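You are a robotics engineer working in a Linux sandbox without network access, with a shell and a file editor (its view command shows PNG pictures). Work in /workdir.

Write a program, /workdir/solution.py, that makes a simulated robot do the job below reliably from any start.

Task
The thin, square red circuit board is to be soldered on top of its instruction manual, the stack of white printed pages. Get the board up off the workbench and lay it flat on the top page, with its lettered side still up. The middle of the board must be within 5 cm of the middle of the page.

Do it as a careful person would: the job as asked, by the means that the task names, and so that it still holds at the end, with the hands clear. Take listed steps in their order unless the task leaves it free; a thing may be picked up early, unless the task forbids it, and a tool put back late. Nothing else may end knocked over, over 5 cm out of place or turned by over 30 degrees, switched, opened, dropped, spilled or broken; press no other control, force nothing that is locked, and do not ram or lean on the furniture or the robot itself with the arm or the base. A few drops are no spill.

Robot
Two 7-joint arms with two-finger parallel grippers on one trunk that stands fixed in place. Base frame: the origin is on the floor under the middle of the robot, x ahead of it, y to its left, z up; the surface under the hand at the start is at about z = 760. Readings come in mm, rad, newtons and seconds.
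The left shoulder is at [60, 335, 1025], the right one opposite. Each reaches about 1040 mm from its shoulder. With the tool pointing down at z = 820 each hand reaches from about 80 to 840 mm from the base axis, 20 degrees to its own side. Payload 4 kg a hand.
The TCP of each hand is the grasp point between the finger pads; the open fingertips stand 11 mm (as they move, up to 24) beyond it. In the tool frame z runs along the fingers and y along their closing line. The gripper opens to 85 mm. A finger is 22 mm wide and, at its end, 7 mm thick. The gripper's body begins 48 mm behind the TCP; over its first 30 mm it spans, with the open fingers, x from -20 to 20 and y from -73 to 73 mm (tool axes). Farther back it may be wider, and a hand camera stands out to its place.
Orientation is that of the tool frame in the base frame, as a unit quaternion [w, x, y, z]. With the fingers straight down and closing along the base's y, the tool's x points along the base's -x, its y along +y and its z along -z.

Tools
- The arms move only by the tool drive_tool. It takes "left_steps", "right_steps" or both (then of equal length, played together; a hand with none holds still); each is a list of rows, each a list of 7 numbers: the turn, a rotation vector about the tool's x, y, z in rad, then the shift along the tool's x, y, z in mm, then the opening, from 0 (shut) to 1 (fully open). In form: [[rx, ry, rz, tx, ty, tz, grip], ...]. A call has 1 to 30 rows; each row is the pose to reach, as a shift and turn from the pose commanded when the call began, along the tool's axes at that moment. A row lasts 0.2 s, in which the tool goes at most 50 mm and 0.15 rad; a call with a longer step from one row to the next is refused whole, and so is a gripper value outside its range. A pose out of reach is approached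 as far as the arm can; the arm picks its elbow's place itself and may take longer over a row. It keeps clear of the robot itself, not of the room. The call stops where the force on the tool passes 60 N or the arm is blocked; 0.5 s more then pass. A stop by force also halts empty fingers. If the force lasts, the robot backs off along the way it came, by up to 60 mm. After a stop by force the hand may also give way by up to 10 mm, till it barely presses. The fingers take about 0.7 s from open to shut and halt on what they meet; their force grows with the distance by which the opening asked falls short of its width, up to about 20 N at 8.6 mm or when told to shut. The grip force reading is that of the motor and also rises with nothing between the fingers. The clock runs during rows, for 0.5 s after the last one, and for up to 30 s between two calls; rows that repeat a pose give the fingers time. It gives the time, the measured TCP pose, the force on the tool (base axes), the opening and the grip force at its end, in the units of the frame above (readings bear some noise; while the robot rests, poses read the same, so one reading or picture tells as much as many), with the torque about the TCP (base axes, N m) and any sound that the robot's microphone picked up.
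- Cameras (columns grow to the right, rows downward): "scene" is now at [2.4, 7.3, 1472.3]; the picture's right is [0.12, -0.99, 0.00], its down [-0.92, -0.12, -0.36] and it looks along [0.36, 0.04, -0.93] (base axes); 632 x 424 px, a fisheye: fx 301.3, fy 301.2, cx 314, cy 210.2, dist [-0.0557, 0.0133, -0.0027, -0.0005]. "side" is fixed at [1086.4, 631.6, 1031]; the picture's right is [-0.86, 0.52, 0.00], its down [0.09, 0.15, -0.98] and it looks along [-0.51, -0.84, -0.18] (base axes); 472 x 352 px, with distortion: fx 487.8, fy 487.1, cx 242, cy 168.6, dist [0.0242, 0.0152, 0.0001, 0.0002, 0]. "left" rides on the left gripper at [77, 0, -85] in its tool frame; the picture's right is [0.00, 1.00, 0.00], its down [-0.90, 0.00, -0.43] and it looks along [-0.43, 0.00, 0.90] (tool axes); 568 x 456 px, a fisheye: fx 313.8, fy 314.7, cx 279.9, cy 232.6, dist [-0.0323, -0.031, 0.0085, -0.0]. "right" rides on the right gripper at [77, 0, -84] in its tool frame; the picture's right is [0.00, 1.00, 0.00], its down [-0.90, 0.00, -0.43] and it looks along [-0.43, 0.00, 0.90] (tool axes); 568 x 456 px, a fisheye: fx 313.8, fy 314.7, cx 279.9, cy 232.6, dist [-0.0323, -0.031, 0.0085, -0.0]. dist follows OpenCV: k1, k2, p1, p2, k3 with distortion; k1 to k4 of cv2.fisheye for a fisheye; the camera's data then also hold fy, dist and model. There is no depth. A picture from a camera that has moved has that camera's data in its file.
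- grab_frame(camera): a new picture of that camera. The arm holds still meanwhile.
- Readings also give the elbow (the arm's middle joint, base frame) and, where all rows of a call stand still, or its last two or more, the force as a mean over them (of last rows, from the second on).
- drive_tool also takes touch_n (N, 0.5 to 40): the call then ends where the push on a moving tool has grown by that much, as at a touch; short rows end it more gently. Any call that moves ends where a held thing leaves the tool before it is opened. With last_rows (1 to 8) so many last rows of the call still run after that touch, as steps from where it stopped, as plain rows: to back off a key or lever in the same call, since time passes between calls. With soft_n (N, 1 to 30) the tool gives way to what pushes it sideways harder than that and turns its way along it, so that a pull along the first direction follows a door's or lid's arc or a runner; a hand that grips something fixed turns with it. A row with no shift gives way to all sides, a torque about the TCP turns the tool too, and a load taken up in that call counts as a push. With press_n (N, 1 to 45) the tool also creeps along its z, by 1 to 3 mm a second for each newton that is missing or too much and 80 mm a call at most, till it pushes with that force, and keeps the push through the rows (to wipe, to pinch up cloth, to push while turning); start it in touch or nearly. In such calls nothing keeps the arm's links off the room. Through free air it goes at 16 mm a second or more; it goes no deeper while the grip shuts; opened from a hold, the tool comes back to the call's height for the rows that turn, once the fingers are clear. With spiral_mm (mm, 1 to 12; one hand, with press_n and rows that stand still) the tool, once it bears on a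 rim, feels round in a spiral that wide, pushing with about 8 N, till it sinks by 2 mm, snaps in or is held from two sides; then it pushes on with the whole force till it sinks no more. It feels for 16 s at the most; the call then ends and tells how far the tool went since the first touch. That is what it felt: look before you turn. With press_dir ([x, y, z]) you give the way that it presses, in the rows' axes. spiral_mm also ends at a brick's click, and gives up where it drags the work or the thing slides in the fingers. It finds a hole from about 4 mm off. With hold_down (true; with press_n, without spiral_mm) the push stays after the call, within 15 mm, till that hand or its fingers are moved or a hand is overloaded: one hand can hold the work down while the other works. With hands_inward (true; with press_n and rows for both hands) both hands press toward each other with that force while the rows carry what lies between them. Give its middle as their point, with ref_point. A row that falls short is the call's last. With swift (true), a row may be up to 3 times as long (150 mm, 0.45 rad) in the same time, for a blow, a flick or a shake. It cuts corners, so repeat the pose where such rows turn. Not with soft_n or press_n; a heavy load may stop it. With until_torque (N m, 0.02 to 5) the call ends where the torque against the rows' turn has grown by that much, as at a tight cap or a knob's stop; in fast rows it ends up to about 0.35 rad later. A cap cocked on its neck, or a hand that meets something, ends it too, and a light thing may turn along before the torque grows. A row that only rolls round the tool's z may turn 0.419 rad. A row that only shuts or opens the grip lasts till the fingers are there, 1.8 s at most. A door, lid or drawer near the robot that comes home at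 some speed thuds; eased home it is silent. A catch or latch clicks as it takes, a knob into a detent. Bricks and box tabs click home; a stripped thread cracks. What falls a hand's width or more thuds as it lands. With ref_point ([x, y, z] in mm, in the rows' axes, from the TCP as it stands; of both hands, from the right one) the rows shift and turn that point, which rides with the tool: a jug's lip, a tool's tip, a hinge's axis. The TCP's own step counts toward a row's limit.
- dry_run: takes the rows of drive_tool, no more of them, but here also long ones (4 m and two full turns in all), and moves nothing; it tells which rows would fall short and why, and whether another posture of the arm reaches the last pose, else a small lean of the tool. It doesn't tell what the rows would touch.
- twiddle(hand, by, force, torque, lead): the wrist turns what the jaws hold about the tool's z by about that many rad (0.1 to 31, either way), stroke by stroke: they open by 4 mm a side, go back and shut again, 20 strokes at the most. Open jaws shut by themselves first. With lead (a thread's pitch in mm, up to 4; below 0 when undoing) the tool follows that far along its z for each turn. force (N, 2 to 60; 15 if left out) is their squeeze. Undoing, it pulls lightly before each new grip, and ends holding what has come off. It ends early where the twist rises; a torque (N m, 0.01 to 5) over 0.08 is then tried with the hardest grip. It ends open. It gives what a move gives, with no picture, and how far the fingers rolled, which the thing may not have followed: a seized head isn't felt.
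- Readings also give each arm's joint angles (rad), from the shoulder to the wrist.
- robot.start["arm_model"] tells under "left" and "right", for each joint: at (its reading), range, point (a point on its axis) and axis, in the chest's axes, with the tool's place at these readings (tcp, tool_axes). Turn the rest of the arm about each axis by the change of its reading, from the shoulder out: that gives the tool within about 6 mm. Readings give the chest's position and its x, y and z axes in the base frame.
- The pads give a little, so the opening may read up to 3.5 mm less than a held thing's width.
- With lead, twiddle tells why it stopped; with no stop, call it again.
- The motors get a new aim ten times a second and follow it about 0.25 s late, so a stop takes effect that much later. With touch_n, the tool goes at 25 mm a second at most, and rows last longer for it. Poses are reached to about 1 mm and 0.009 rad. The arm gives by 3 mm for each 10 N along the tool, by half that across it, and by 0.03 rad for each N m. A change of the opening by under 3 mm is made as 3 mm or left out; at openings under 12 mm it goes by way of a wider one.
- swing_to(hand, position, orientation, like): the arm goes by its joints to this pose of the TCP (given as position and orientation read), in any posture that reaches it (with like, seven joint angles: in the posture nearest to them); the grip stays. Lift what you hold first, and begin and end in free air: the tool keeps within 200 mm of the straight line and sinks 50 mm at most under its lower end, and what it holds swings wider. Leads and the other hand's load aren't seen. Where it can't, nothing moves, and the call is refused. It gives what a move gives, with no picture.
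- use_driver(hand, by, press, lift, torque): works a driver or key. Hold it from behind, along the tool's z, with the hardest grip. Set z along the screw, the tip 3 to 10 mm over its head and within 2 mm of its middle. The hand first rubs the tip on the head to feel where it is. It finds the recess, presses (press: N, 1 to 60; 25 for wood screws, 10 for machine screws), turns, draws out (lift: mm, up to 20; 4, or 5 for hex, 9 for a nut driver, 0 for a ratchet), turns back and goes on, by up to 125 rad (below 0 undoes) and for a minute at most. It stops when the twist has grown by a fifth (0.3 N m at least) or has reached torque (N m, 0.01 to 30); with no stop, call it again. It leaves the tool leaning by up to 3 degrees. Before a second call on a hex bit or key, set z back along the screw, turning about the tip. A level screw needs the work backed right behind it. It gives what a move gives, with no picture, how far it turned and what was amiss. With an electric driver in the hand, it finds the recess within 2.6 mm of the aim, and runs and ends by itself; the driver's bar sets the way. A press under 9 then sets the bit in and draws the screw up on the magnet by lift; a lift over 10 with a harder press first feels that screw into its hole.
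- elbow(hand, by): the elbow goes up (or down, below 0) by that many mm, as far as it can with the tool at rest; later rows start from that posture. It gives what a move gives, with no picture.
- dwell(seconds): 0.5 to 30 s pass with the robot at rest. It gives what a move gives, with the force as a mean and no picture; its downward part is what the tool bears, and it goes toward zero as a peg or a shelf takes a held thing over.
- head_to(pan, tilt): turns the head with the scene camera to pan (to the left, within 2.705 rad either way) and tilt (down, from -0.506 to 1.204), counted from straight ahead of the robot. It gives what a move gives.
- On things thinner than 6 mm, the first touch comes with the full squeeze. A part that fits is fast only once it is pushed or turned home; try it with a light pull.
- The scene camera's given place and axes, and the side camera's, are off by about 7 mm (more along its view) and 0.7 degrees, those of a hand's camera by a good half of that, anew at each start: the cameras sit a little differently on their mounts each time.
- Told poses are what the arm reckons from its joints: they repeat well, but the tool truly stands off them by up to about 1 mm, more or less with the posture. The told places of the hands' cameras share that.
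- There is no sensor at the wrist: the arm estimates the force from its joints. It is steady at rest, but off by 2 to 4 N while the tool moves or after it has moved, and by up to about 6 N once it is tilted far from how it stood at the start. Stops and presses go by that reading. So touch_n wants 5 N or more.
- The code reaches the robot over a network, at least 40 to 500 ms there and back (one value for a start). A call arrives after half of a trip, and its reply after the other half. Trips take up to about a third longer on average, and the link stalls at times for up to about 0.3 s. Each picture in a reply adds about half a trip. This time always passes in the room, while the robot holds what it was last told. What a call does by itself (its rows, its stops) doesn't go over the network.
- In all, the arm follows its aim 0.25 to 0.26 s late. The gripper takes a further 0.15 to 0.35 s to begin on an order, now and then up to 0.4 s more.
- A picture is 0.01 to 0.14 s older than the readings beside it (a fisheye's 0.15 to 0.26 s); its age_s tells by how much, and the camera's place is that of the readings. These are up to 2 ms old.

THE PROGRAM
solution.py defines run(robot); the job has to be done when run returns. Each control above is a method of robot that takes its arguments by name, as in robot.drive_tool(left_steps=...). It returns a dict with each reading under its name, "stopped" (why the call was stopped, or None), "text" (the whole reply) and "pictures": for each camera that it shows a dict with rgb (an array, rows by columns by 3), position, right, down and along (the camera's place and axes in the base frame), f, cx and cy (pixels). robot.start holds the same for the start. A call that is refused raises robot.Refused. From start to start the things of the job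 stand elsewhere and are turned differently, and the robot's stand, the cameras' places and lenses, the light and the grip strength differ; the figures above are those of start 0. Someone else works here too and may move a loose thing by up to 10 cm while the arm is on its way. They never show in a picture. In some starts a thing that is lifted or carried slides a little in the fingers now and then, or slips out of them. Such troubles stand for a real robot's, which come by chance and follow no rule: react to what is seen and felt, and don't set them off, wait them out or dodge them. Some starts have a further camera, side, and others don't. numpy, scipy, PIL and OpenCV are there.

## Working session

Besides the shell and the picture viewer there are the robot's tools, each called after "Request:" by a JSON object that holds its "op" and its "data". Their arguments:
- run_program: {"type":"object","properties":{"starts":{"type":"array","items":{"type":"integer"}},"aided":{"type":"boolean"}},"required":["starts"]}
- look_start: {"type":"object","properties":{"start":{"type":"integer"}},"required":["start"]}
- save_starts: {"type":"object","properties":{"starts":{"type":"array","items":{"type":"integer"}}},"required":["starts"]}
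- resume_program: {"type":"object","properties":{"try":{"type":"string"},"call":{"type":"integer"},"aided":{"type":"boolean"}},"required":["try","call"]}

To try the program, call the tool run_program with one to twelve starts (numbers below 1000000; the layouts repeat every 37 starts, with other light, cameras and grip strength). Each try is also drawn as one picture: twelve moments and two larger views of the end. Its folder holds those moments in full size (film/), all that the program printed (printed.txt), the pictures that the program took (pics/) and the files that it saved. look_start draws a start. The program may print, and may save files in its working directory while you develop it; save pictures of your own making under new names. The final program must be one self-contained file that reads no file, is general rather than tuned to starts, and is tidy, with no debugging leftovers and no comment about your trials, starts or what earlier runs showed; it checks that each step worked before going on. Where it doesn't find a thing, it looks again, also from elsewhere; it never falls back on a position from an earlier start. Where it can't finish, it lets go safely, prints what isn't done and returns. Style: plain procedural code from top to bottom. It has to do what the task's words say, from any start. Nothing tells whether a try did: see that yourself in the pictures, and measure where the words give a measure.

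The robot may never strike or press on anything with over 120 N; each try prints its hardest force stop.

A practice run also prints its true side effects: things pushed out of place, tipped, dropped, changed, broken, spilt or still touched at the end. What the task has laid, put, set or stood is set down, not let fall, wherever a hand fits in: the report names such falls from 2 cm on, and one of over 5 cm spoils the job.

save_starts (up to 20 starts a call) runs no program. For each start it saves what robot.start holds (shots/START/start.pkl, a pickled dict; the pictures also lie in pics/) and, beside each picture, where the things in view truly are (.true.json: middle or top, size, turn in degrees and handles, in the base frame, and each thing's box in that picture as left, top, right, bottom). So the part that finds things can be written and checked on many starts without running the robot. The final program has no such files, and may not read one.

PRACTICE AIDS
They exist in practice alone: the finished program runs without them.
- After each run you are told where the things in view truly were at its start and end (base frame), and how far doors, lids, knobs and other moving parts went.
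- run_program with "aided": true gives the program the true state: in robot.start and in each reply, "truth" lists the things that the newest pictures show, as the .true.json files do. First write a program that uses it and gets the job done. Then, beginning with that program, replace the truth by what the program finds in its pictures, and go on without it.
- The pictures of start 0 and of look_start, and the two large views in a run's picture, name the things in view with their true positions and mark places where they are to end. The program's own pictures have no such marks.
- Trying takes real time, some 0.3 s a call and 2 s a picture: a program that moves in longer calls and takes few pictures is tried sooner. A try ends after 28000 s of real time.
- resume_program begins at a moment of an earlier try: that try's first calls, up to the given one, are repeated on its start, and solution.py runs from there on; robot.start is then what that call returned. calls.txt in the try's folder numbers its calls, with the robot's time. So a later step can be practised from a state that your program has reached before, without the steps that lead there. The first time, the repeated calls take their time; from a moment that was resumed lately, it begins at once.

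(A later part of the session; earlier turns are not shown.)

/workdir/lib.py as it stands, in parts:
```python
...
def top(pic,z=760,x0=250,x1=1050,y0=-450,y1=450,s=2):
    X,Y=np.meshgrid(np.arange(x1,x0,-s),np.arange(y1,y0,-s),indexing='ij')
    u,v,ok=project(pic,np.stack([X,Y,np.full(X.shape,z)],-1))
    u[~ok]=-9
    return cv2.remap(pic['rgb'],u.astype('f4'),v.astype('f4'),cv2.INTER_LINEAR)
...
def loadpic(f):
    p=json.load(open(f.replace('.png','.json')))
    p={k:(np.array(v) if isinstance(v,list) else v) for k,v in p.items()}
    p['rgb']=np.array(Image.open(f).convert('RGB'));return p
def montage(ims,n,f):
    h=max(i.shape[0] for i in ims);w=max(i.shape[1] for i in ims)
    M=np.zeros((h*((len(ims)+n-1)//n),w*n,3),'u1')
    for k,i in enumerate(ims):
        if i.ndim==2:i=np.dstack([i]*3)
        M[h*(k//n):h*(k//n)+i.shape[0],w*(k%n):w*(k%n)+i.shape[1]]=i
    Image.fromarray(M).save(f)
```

```bash
cd /workdir && sed -n 1,50p runs/008_start9/printed.txt | cut -c1-230; echo; sed -n 1,75p runs/008_start3/printed.txt | cut -c1-230; ls runs/008_start9/pics runs/008_start9/film
```

```text
1 swing l 0 {} t 1.8 [479.8, 340.6, 1010.1] F [0.0, -1.1, -1.2] g 85.1 0.1 q [-0.6, 0.4, -0.8, 1.6, 0.3, 1.3, 2.3] ez 1415  
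2 swing r 0 {} t 4.1 [479.7, -340.1, 1010.2] F [0.6, 1.9, 0.0] g 85.1 0.0 q [-0.6, 0.4, -0.8, 1.6, 0.3, 1.3, 2.3] ez 1414  
6 drive l 8 {} t 9.4 [609.5, 137.0, 921.0] F [0.0, 0.1, -0.3] g 50.4 0.1 q [0.1, 0.8, -0.6, 1.1, 0.5, 1.3, 1.9] ez 1309  
   # board left err [-1.6  0.5  0.6] -0.3 true [589.0, 122.0, 761.0] -24.0 {'fill': 0.7, 'size': 99.95, 'page': 0.95}
   # edge left (array([427.8, 122.5, 760. ]), array([1., 0., 0.])) {'edge': 0.1} ([589.0, 122.0, 761.0], -24.0, 0, [760.0, 762.0])
8 drive l 7 {} t 12.3 [597.0, 127.6, 795.0] F [-0.7, -1.4, 0.2] g 50.4 0.0 q [0.1, 0.9, -0.4, 1.3, 0.4, 1.0, 1.3] ez 1278  
9 drive l 14 {'touch_n': 6} t 15.1 [598.0, 128.6, 782.7] F [1.4, -1.3, 1.7] g 50.4 0.3 q [0.1, 0.9, -0.4, 1.3, 0.4, 0.9, 1.3] ez 1272 stopped in row 10 (left hand): the force on the tool changed by as much as was asked; the comma 
   # board left err [-2.3  0.8  0.6] -0.1 true [589.0, 122.0, 761.0] -24.0 {'fill': 0.62, 'size': 101.5}
11 drive l 5 {'press_n': 10} t 17.4 [598.3, 128.5, 782.3] F [-0.5, 0.7, 10.0] g 50.8 1.3 q [0.1, 1.0, -0.4, 1.3, 0.4, 1.0, 1.3] ez 1271  
12 drive l 11 {'press_n': 10} t 20.9 [476.4, 125.5, 782.8] F [0.6, 2.2, 11.5] g 46.4 1.7 q [0.2, 0.8, -0.5, 1.8, 0.5, 0.7, 1.3] ez 1329  
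13 drive l 24 {'press_n': 10} t 26.5 [475.1, 403.6, 782.2] F [0.9, -1.9, 9.4] g 49.9 1.5 q [-0.6, 0.8, -0.6, 1.9, 0.7, 0.7, 2.1] ez 1333  
14 drive l 4 {} t 28.1 [473.1, 405.9, 792.8] F [0.5, -0.9, 0.0] g 49.5 0.0 q [-0.6, 0.7, -0.6, 1.9, 0.7, 0.7, 2.1] ez 1338  
15 drive l 4 {} t 29.9 [475.2, 403.6, 919.4] F [1.0, -0.5, -0.1] g 49.5 0.0 q [-0.7, 0.5, -0.8, 1.8, 0.5, 1.0, 2.3] ez 1387  
16 drive l 1 {} t 30.9 [475.3, 404.8, 921.6] F [1.1, -0.8, -0.5] g 49.5 0.2 q [-0.7, 0.5, -0.8, 1.8, 0.4, 1.0, 2.3] ez 1388  
   # board left err [-1.7  0.9  0.6] -0.2 true [470.0, 394.0, 761.0] -55.0 {'fill': 0.69, 'size': 99.55}
   # edge left (array([377.9, 394.9, 760. ]), array([1., 0., 0.])) {'edge': 0.43} ([470.0, 394.0, 761.0], -55.0, 0, [760.0, 762.0])
18 drive l 5 {} t 33.4 [479.3, 395.4, 793.8] F [1.1, 0.3, 1.1] g 49.5 0.0 q [-0.6, 0.7, -0.6, 1.9, 0.7, 0.7, 2.1] ez 1338  
19 drive l 14 {'touch_n': 6} t 36.1 [480.9, 395.4, 782.8] F [1.1, 0.6, 1.0] g 49.5 0.1 q [-0.6, 0.8, -0.6, 1.9, 0.7, 0.7, 2.1] ez 1332 stopped in row 9 (left hand): the force on the tool changed by as much as was asked; the comman
   # board left err [-1.   1.7  0.6] -0.3 true [470.0, 394.0, 761.0] -55.0 {'fill': 0.59, 'size': 101.57}
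21 drive l 5 {'press_n': 10} t 38.4 [481.0, 395.2, 782.5] F [-1.1, 0.3, 10.7] g 49.9 2.4 q [-0.6, 0.8, -0.6, 1.9, 0.7, 0.7, 2.1] ez 1330  
22 drive l 11 {'press_n': 10} t 41.4 [404.7, 395.8, 782.4] F [3.9, -1.3, 8.1] g 49.9 2.1 q [-0.6, 0.7, -0.6, 2.2, 0.7, 0.5, 2.0] ez 1360  
23 drive l 4 {} t 43.0 [402.0, 396.5, 792.7] F [0.3, 1.1, -0.4] g 49.5 0.0 q [-0.6, 0.6, -0.6, 2.1, 0.7, 0.6, 2.0] ez 1366  
24 drive l 4 {} t 44.6 [404.2, 395.7, 920.6] F [0.1, -1.3, 0.3] g 49.5 0.0 q [-0.9, 0.4, -0.9, 2.0, 0.4, 0.9, 2.3] ez 1414  
25 drive l 1 {} t 45.6 [402.7, 395.0, 921.5] F [0.0, -1.8, 0.6] g 49.5 0.0 q [-0.9, 0.4, -0.9, 2.0, 0.4, 0.9, 2.3] ez 1415  
   # board left err [-2.2  0.9  0.7] -0.6 true [393.0, 394.0, 761.0] -55.0 {'fill': 0.68, 'size': 100.0}
   # edge left (array([378.1, 394.9, 760.1]), array([1., 0., 0.])) {'edge': 0.26} ([393.0, 394.0, 761.0], -55.0, 0, [760.0, 762.0])
27 drive l 14 {} t 50.0 [402.2, 394.6, 921.5] F [0.5, 0.9, -0.4] g 49.5 0.1 q [-0.6, 0.3, -0.5, 2.0, 0.2, 0.9, 1.0] ez 1427  
   # board left err [-1.9 -1.7  0.7] -0.5 true [393.0, 394.0, 761.0] -55.0 {'fill': 0.65, 'size': 100.18}
   # board cal err [-0.7 -0.3  0.7] -0.6 true [393.0, 394.0, 761.0] -55.0 {}
29 drive r 10 {} t 53.4 [686.7, -109.7, 1039.4] F [-0.6, -0.8, -0.4] g 85.1 0.1 q [-0.1, 0.8, -0.9, 1.0, 0.7, 1.2, 3.0] ez 1326  
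31 drive l 1 {} t 55.3 [402.2, 394.7, 921.5] F [0.4, 0.7, -0.4] g 35.6 0.2 q [-0.6, 0.3, -0.5, 2.0, 0.2, 0.9, 1.0] ez 1427  
32 swing l 0 {} t 64.1 [326.1, 457.8, 901.7] F [2.8, -1.1, -0.2] g 35.6 0.1 q [-1.5, 1.1, -0.2, 2.0, -0.8, 1.5, -1.8] ez 1208  
   # board scene err [ 4.9 15.3  0.7] -0.2 true [393.0, 394.0, 761.0] -55.0 {'fill': 0.7, 'size': 97.77}
   # board scene err [ 5.  15.2  0.7] 0.1 true [393.0, 394.0, 761.0] -55.0 {}
34 drive l 4 {} t 66.2 [325.9, 457.1, 791.7] F [2.5, 0.2, 2.3] g 35.6 0.2 q [-1.5, 1.4, -0.2, 1.8, -0.7, 1.4, -1.7] ez 1098  
35 drive l 4 {} t 67.8 [326.1, 458.3, 761.8] F [2.7, -1.0, 1.7] g 35.6 0.0 q [-1.5, 1.5, -0.2, 1.8, -0.7, 1.4, -1.6] ez 1071  
36 drive l 9 {'touch_n': 7} t 70.3 [350.1, 423.7, 761.9] F [1.4, 1.3, 0.6] g 35.6 0.1 q [-1.4, 1.5, -0.2, 1.8, -0.8, 1.3, -1.6] ez 1062  
37 drive l 1 {} t 72.0 [349.9, 423.9, 761.7] F [1.4, 1.2, 0.7] g 1.5 31.9 q [-1.4, 1.5, -0.2, 1.8, -0.8, 1.3, -1.6] ez 1063  
38 drive l 12 {} t 75.2 [372.3, 419.6, 822.4] F [0.3, -1.3, -0.2] g 1.5 32.1 q [-1.3, 1.0, -0.2, 2.1, -0.9, 1.0, -1.7] ez 1261  
   # lifted scene None {} ([412.0, 394.0, 802.0], -55.0, 25, [780.0, 824.0])
40 drive l 20 {} t 80.4 [548.6, 92.0, 821.4] F [2.3, -0.1, -0.2] g 1.5 32.2 q [-0.5, 1.1, -0.7, 2.0, -1.7, 0.5, -1.6] ez 1206  
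   # held right err [-3.6 -2.2  1. ] 0.0 true [581.0, 58.0, 800.0] -69.0 {'fill': 0.69, 'size': 99.16}
   # page right err [-6.  -5.4  3. ] true [795.0, -59.0, 762.0] -178.0 {'page': 0.96}
43 drive l 13 {} t 84.8 [752.0, -36.9, 821.5] F [2.7, -0.8, 0.9] g 1.5 32.4 q [-0.1, 1.2, -0.7, 1.4, -2.0, 0.3, -1.7] ez 1163  
   # held right err [-5.5 -3.6 -0.1] -0.0 true [792.0, -62.0, 801.0] -55.0 {'fill': 0.68, 'size': 98.99}
   # page right err [-6.  -5.4  3. ] true [795.0, -59.0, 762.0] -178.0 {'page': 0.78}
46 drive l 5 {'touch_n': 7} t 87.7 [754.6, -35.3, 809.3] F [2.0, -0.8, 0.6] g 1.5 32.6 q [-0.1, 1.3, -0.7, 1.4, -2.1, 0.3, -1.6] ez 1157  
   # down scene None {} ([795.0, -61.0, 789.0], -54.0, 25, [766.0, 811.0])
48 drive l 1 {} t 89.7 [754.4, -35.6, 809.6] F [2.0, -0.9, 0.8] g 12.8 0.0 q [-0.1, 1.3, -0.7, 1.4, -2.1, 0.3, -1.6] ez 1157  
49 drive l 1 {} t 91.1 [754.4, -35.6, 809.5] F [1.9, -0.9, 0.9] g 18.7 0.4 q [-0.1, 1.3, -0.7, 1.4, -2.1, 0.3, -1.6] ez 1157  

1 swing l 0 {} t 1.9 [479.7, 339.8, 1010.4] F [-0.6, 0.5, 0.0] g 85.1 0.1 q [-0.6, 0.4, -0.8, 1.6, 0.3, 1.3, 2.3] ez 1414  
2 swing r 0 {} t 4.4 [480.2, -340.6, 1010.6] F [-0.7, 0.8, -0.4] g 85.1 0.1 q [-0.6, 0.4, -0.8, 1.6, 0.3, 1.3, 2.3] ez 1415  
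6 drive l 8 {} t 10.2 [534.5, 95.7, 921.3] F [0.3, 1.0, 0.0] g 50.4 0.1 q [0.1, 0.7, -0.7, 1.4, 0.5, 1.2, 1.7] ez 1343  
   # board left err [ 0.3 -0.8  0.6] -0.8 true [523.0, 97.0, 761.0] 114.0 {'fill': 0.73, 'size': 97.42, 'page': 0.96}
   # edge left (array([384.8,  96.2, 760. ]), array([1., 0., 0.])) {'edge': 0.33} ([523.0, 97.0, 761.0], 114.0, 0, [760.0, 762.0])
8 drive l 5 {} t 13.2 [534.8, 94.3, 795.3] F [0.5, 0.9, -0.5] g 50.4 0.0 q [0.1, 0.9, -0.6, 1.5, 0.6, 0.9, 1.8] ez 1291  
9 drive l 14 {'touch_n': 6} t 15.9 [535.2, 93.4, 782.9] F [1.4, 1.2, 2.0] g 50.4 0.0 q [0.1, 0.9, -0.6, 1.5, 0.6, 0.9, 1.8] ez 1284 stopped in row 9 (left hand): the force on the tool changed by as much as was asked; the comman 
   # board left err [-1.4 -2.3  0.6] -0.5 true [523.0, 97.0, 761.0] 114.0 {'fill': 0.6, 'size': 95.16}
11 drive l 5 {'press_n': 10} t 19.2 [536.1, 92.9, 783.6] F [-0.3, 0.1, 10.3] g 45.1 0.1 q [0.1, 0.9, -0.6, 1.5, 0.6, 0.9, 1.8] ez 1284  
12 drive l 9 {'press_n': 10} t 22.5 [434.8, 93.7, 781.8] F [2.6, 1.0, 10.6] g 51.7 3.7 q [0.2, 0.8, -0.6, 1.9, 0.6, 0.7, 1.6] ez 1329  
13 drive l 26 {'press_n': 10} t 29.1 [433.3, 403.1, 783.8] F [1.8, -3.7, 12.9] g 42.0 4.3 q [-0.6, 0.7, -0.6, 2.1, 0.7, 0.6, 2.1] ez 1351  
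14 drive l 4 {} t 30.8 [430.6, 405.7, 793.8] F [0.3, 0.8, -1.0] g 49.9 0.1 q [-0.6, 0.7, -0.6, 2.0, 0.7, 0.6, 2.1] ez 1355  
15 drive l 4 {} t 32.6 [432.8, 402.5, 919.3] F [0.0, 1.1, -1.0] g 49.9 0.0 q [-0.8, 0.5, -0.8, 1.9, 0.4, 1.0, 2.3] ez 1405  
16 drive l 1 {} t 33.7 [432.3, 405.6, 921.5] F [0.7, 0.1, -0.2] g 49.9 0.1 q [-0.8, 0.5, -0.8, 1.9, 0.4, 1.0, 2.3] ez 1405  
   # board left err [ 0.4 -0.1  0.8] -0.7 true [429.0, 391.0, 761.0] 125.0 {'fill': 0.72, 'size': 97.51}
   # edge left (array([382.2, 390.9, 760.2]), array([ 1., -0.,  0.])) {'edge': 0.36} ([429.0, 391.0, 761.0], 125.0, 0, [760.0, 762.0])
18 drive l 5 {} t 36.5 [442.0, 390.0, 795.1] F [-0.4, 0.3, -0.3] g 49.9 0.1 q [-0.6, 0.7, -0.6, 2.0, 0.7, 0.6, 2.1] ez 1353  
19 drive l 14 {'touch_n': 6} t 39.3 [441.7, 390.5, 782.7] F [1.2, 0.2, 1.1] g 49.9 0.0 q [-0.6, 0.7, -0.6, 2.0, 0.7, 0.6, 2.0] ez 1348 stopped in row 9 (left hand): the force on the tool changed by as much as was asked; the comman
   # board left err [-0.9 -1.6  0.8] -0.7 true [429.0, 391.0, 761.0] 125.0 {'fill': 0.59, 'size': 95.2}
21 drive l 5 {'press_n': 10} t 41.8 [441.9, 390.2, 782.3] F [-1.0, -1.3, 9.8] g 50.8 1.6 q [-0.6, 0.7, -0.6, 2.0, 0.7, 0.6, 2.0] ez 1347  
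22 drive l 9 {'press_n': 10} t 45.1 [408.6, 391.2, 782.9] F [1.8, 1.2, 6.6] g 49.9 0.0 q [-0.6, 0.7, -0.6, 2.2, 0.7, 0.5, 2.0] ez 1362  
23 drive l 4 {} t 47.3 [406.3, 391.2, 793.5] F [1.2, 0.2, -0.9] g 49.5 0.0 q [-0.6, 0.6, -0.6, 2.1, 0.7, 0.6, 2.0] ez 1366  
24 drive l 4 {} t 49.0 [408.4, 391.9, 919.8] F [-0.1, 0.3, -1.5] g 49.5 0.0 q [-0.9, 0.4, -0.9, 2.0, 0.4, 0.9, 2.3] ez 1415  
25 drive l 1 {} t 50.1 [406.6, 390.4, 921.1] F [0.6, 0.1, -0.6] g 49.5 0.2 q [-0.8, 0.4, -0.9, 2.0, 0.4, 0.9, 2.3] ez 1414  
   # board left err [ 1.2 -0.7  0.6] -0.5 true [399.0, 388.0, 761.0] 125.0 {'fill': 0.71, 'size': 97.62}
   # edge left (array([381.4, 387.3, 760. ]), array([ 1., -0.,  0.])) {'edge': 0.27} ([399.0, 388.0, 761.0], 125.0, 0, [760.0, 762.0])
27 drive l 5 {} t 52.9 [412.3, 387.5, 794.5] F [0.8, 1.1, -0.7] g 49.5 0.1 q [-0.6, 0.6, -0.6, 2.1, 0.7, 0.6, 2.0] ez 1362  
28 drive l 14 {'touch_n': 6} t 55.6 [412.7, 387.9, 782.8] F [2.2, -0.2, 0.2] g 49.5 0.2 q [-0.6, 0.7, -0.6, 2.1, 0.7, 0.5, 2.0] ez 1358 stopped in row 9 (left hand): the force on the tool changed by as much as was asked; the comma
   # board left err [-0.  -2.6  0.6] -0.5 true [399.0, 388.0, 761.0] 125.0 {'fill': 0.59, 'size': 95.54}
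30 drive l 5 {'press_n': 10} t 58.2 [412.9, 387.9, 782.3] F [-0.2, 0.0, 10.9] g 50.8 2.5 q [-0.6, 0.7, -0.6, 2.1, 0.7, 0.5, 2.0] ez 1358  
31 drive l 3 {'press_n': 10} t 59.7 [409.1, 388.1, 782.3] F [2.7, -0.6, 10.2] g 50.8 2.6 q [-0.6, 0.7, -0.6, 2.1, 0.7, 0.5, 2.0] ez 1359  
32 drive l 4 {} t 61.5 [405.5, 387.6, 792.6] F [1.0, 1.1, -0.7] g 49.5 0.0 q [-0.6, 0.6, -0.6, 2.1, 0.7, 0.6, 2.0] ez 1366  
33 drive l 4 {} t 63.1 [409.7, 388.7, 920.1] F [-0.3, 0.4, -0.6] g 49.5 0.1 q [-0.8, 0.4, -0.9, 2.0, 0.4, 0.9, 2.3] ez 1413  
34 drive l 1 {} t 64.3 [405.7, 387.2, 921.7] F [1.5, 1.0, -0.1] g 49.5 0.1 q [-0.9, 0.4, -0.9, 2.0, 0.4, 0.9, 2.3] ez 1415  
   # board left err [ 0.6 -1.   0.7] -0.5 true [394.0, 388.0, 761.0] 125.0 {'fill': 0.71, 'size': 97.7}
   # edge left (array([381. , 387. , 760.1]), array([ 1., -0.,  0.])) {'edge': 0.26} ([394.0, 388.0, 761.0], 125.0, 0, [760.0, 762.0])
36 drive l 14 {} t 68.9 [405.4, 387.3, 921.5] F [-0.1, 0.6, -0.3] g 49.5 0.1 q [-0.6, 0.3, -0.5, 2.0, 0.2, 0.9, 0.9] ez 1427  
   # board left err [0.3 1.1 0.7] -0.6 true [394.0, 388.0, 761.0] 125.0 {'fill': 0.69, 'size': 97.75}
   # board cal err [-0.6 -0.1  0.7] -0.5 true [394.0, 388.0, 761.0] 125.0 {}
38 drive r 11 {} t 72.7 [683.8, -78.4, 1040.3] F [-0.4, -0.3, -0.7] g 85.1 0.1 q [-0.0, 0.8, -0.9, 1.0, 0.7, 1.3, 3.0] ez 1320  
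40 drive l 1 {} t 75.0 [405.4, 387.3, 921.5] F [0.3, 0.6, 0.0] g 35.6 0.2 q [-0.6, 0.3, -0.5, 2.0, 0.2, 0.9, 0.9] ez 1427  
41 swing l 0 {} t 83.7 [326.7, 451.1, 902.1] F [2.5, 1.3, -1.5] g 35.6 0.0 q [-1.5, 1.1, -0.2, 2.0, -0.8, 1.5, -1.7] ez 1211  
   # board scene err [-2.8 -5.4  0.7] 0.5 true [394.0, 388.0, 761.0] 125.0 {'fill': 0.71, 'size': 96.76}
   # board scene err [-2.9 -5.4  0.7] 0.5 true [394.0, 388.0, 761.0] 125.0 {}
43 drive l 4 {} t 86.2 [326.4, 450.7, 790.6] F [3.5, 1.2, -1.2] g 35.6 0.1 q [-1.5, 1.4, -0.2, 1.8, -0.7, 1.4, -1.6] ez 1095  
44 drive l 4 {} t 88.0 [326.7, 452.0, 762.2] F [2.8, 1.6, -1.3] g 35.6 0.0 q [-1.5, 1.5, -0.2, 1.8, -0.7, 1.4, -1.6] ez 1067  
45 drive l 9 {'touch_n': 7} t 90.7 [349.8, 416.6, 762.0] F [2.8, 0.7, -1.0] g 35.6 0.1 q [-1.4, 1.5, -0.2, 1.9, -0.8, 1.3, -1.6] ez 1062  
46 drive l 1 {} t 92.4 [349.8, 416.4, 762.0] F [2.7, 1.0, -1.2] g 1.5 17.0 q [-1.4, 1.5, -0.2, 1.9, -0.8, 1.3, -1.6] ez 1062  
47 drive l 12 {} t 95.7 [372.6, 412.3, 822.0] F [2.0, 1.6, -0.6] g 1.5 17.2 q [-1.3, 1.0, -0.2, 2.2, -1.0, 1.0, -1.7] ez 1261  
   # lifted scene None {} ([415.0, 385.0, 799.0], 123.0, 25, [776.0, 822.0])
49 drive l 18 {} t 100.9 [539.5, 125.9, 822.3] F [1.7, 0.8, 0.2] g 1.5 18.1 q [-0.6, 1.1, -0.6, 2.0, -1.5, 0.6, -1.7] ez 1213  
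   # held right err [-2.4 -1.7  1.4] 3.8 true [574.0, 85.0, 797.0] 106.0 {'fill': 0.67, 'size': 100.05}
   # page right err [-0.2 -6.3  3. ] true [795.0, -10.0, 762.0] -178.0 {'page': 0.92}
52 drive l 12 {} t 105.5 [752.4, 16.3, 827.0] F [2.6, 0.7, -1.2] g 1.5 18.2 q [-0.2, 1.2, -0.7, 1.5, -1.9, 0.3, -1.8] ez 1170  
   # held right err [-3.9 -6.3  4.7] 3.4 true [795.0, -27.0, 793.0] 125.0 {'fill': 0.66, 'size': 96.9}
   # page right err [  8.6 -13.5   3. ] true [795.0, -10.0, 762.0] -178.0 {'page': 0.64}
55 drive l 1 {} t 108.1 [765.0, 25.4, 832.3] F [2.7, 0.9, -0.5] g 1.5 17.6 q [-0.2, 1.2, -0.7, 1.4, -1.7, 0.3, -1.9] ez 1165  
   # held right err [-3.3 -5.9  5.2] 2.3 true [807.0, -18.0, 798.0] 125.0 {'fill': 0.66, 'size': 96.39}
   # page right err [  0.7 -14.3   3. ] true [795.0, -10.0, 762.0] -178.0 {'page': 0.54}
58 drive l 6 {'touch_n': 7} t 111.6 [757.1, 24.9, 819.2] F [2.9, 1.1, -0.1] g 1.5 17.8 q [-0.2, 1.3, -0.7, 1.5, -1.8, 0.3, -1.8] ez 1160  
   # down scene None {} ([800.0, -19.0, 788.0], 125.0, 26, [765.0, 811.0])
60 drive l 1 {} t 114.2 [757.0, 25.6, 819.2] F [2.9, 0.9, -0.3] g 12.8 0.2 q [-0.2, 1.3, -0.7, 1.5, -1.8, 0.3, -1.8] ez 1159  
61 drive l 1 {} t 115.7 [757.0, 25.5, 819.2] F [3.0, 0.9, -0.3] g 19.1 0.3 q [-0.2, 1.3, -0.7, 1.5, -1.8, 0.3, -1.8] ez 1159  
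62 drive l 1 {} t 117.0 [757.0, 25.5, 819.1] F [3.0, 0.9, -0.3] g 26.0 0.1 q [-0.2, 1.3, -0.7, 1.5, -1.8, 0.3, -1.8] ez 1159  
63 drive l 7 {'touch_n': 7} t 119.3 [755.1, 28.9, 799.3] F [1.8, 0.7, -0.9] g 26.0 0.1 q [-0.2, 1.2, -0.7, 1.4, -1.5, 0.2, -2.2] ez 1174  
64 drive l 6 {'touch_n': 7} t 121.5 [749.9, 34.4, 798.7] F [1.9, 0.7, -1.4] g 26.0 0.0 q [0.0, 1.1, -0.3, 1.4, -1.2, 0.4, -2.8] ez 1232  
65 drive l 12 {'touch_n': 7} t 124.7 [731.2, 62.6, 800.2] F [1.9, 1.4, -0.9] g 26.0 0.1 q [0.0, 1.0, -0.2, 1.4, -1.2, 0.4, -2.8] ez 1252  
66 drive l 4 {} t 126.4 [731.0, 62.6, 814.9] F [1.5, 1.8, -1.0] g 26.0 0.1 q [0.0, 1.0, -0.2, 1.4, -1.2, 0.4, -2.8] ez 1263  
67 drive l 4 {} t 128.2 [732.0, 62.2, 920.1] F [1.4, 0.1, -0.5] g 26.0 0.0 q [0.3, 0.8, 0.2, 1.4, -1.2, 0.7, -3.1] ez 1320  
68 swing l 0 {} t 144.7 [480.3, 339.7, 1010.0] F [1.6, 0.7, -0.1] g 26.0 0.0 q [-0.6, 0.4, -0.8, 1.6, 0.3, 1.3, 2.3] ez 1414  
   # page right err [ 10.7 -21.5   3. ] true [795.0, -10.0, 762.0] -178.0 {'page': 0.56}
   # board right err [ 1.6 -4.  -1. ] 0.6 true [800.0, -19.0, 766.0] 125.0 {'fill': 0.7, 'size': 99.36}
off by 9.446087567345385
runs/008_start9/film:
00_0s.png
01_6s.png
02_12s.png
03_26s.png
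04_41s.png
05_54s.png
06_64s.png
07_70s.png
08_81s.png
09_88s.png
10_100s.png
11_116s.png

runs/008_start9/pics:
000_left.json
000_left.png
000_right.json
000_right.png
000_scene.json
000_scene.png
000_side.json
000_side.png
005_scene.json
005_scene.png
006_scene.json
006_scene.png
008_left.json
008_left.png
012_left.json
012_left.png
021_left.json
021_left.png
025_left.json
025_left.png
032_left.json
032_left.png
035_left.json
035_left.png
037_scene.json
037_scene.png
041_scene.json
041_scene.png
048_scene.json
048_scene.png
050_right.json
050_right.png
052_right.json
052_right.png
054_right.json
054_right.png
055_right.json
055_right.png
058_scene.json
058_scene.png
071_right.json
071_right.png
072_right.json
072_right.png
```

View /workdir/runs/008_start9/film.png

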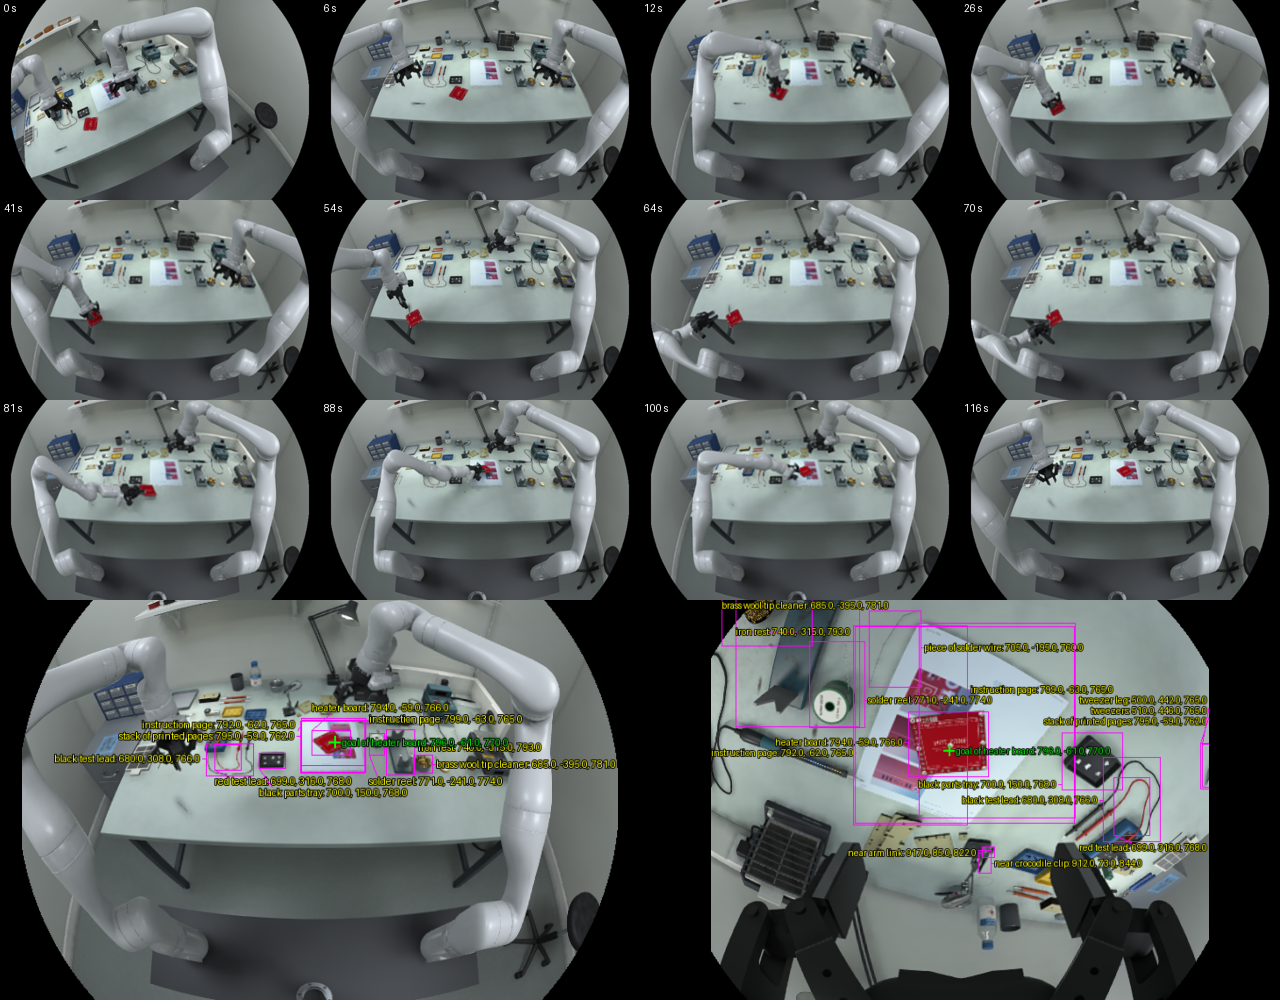

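```bash
cd /workdir && python3 - <<'E'
from lib import *
p=loadpic('runs/008_start9/pics/008_left.png')
montage([p['rgb'],top(p,760,250,850,-180,420,1.3)],2,'v1.png')
E
```

```text
(no output)
```

View /workdir/v1.png

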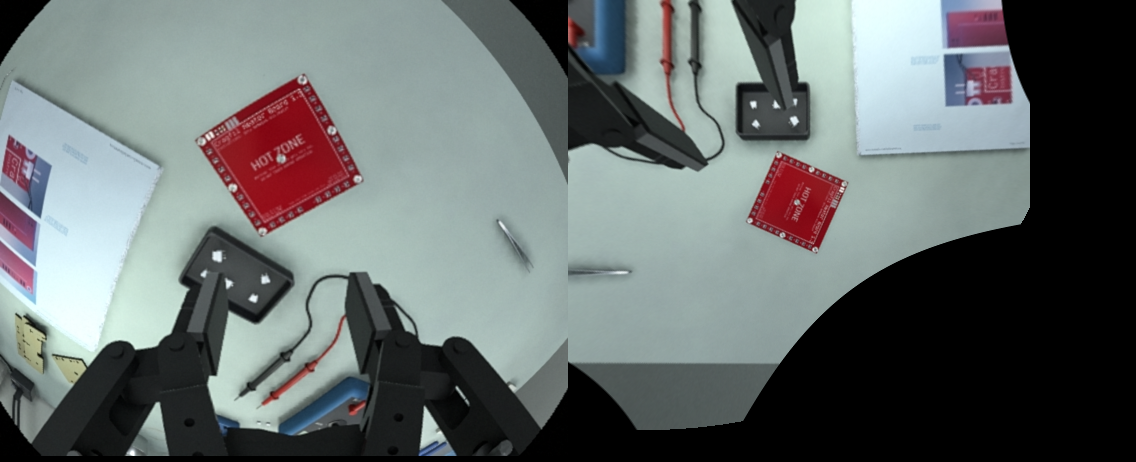

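```bash
cd /workdir && ls runs/008_start3/pics | grep png | tr '\n' ' '; cat runs/008_start3/calls.txt | sed -n 44,62p | cut -c1-200; python3 - <<'E'
from lib import *
import glob
fs=sorted(glob.glob('runs/008_start3/pics/*_right.png'))[1:]
print(fs)
ims=[top(loadpic(f),765,480,1000,-220,260,1.2) for f in fs]
montage(ims,4,'v1.png')
E
```

```text
000_left.png 000_right.png 000_scene.png 000_side.png 005_scene.png 006_scene.png 008_left.png 012_left.png 021_left.png 025_left.png 033_left.png 037_left.png 045_left.png 047_left.png 050_scene.png 054_scene.png 062_scene.png 064_right.png 066_right.png 068_right.png 069_right.png 072_right.png 073_right.png 075_scene.png 088_right.png 089_right.png 44 88.0 s drive_tool
45 90.7 s drive_tool
46 92.4 s drive_tool
47 95.7 s drive_tool
48 96.1 s grab_frame
49 100.9 s drive_tool
50 101.3 s grab_frame
51 101.9 s grab_frame
52 105.5 s drive_tool
53 106.0 s grab_frame
54 106.6 s grab_frame
55 108.1 s drive_tool
56 108.5 s grab_frame
57 109.1 s grab_frame
58 111.6 s drive_tool
59 112.0 s grab_frame
60 114.2 s drive_tool
61 115.7 s drive_tool
62 117.0 s drive_tool
['runs/008_start3/pics/064_right.png', 'runs/008_start3/pics/066_right.png', 'runs/008_start3/pics/068_right.png', 'runs/008_start3/pics/069_right.png', 'runs/008_start3/pics/072_right.png', 'runs/008_start3/pics/073_right.png', 'runs/008_start3/pics/088_right.png', 'runs/008_start3/pics/089_right.png']
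```

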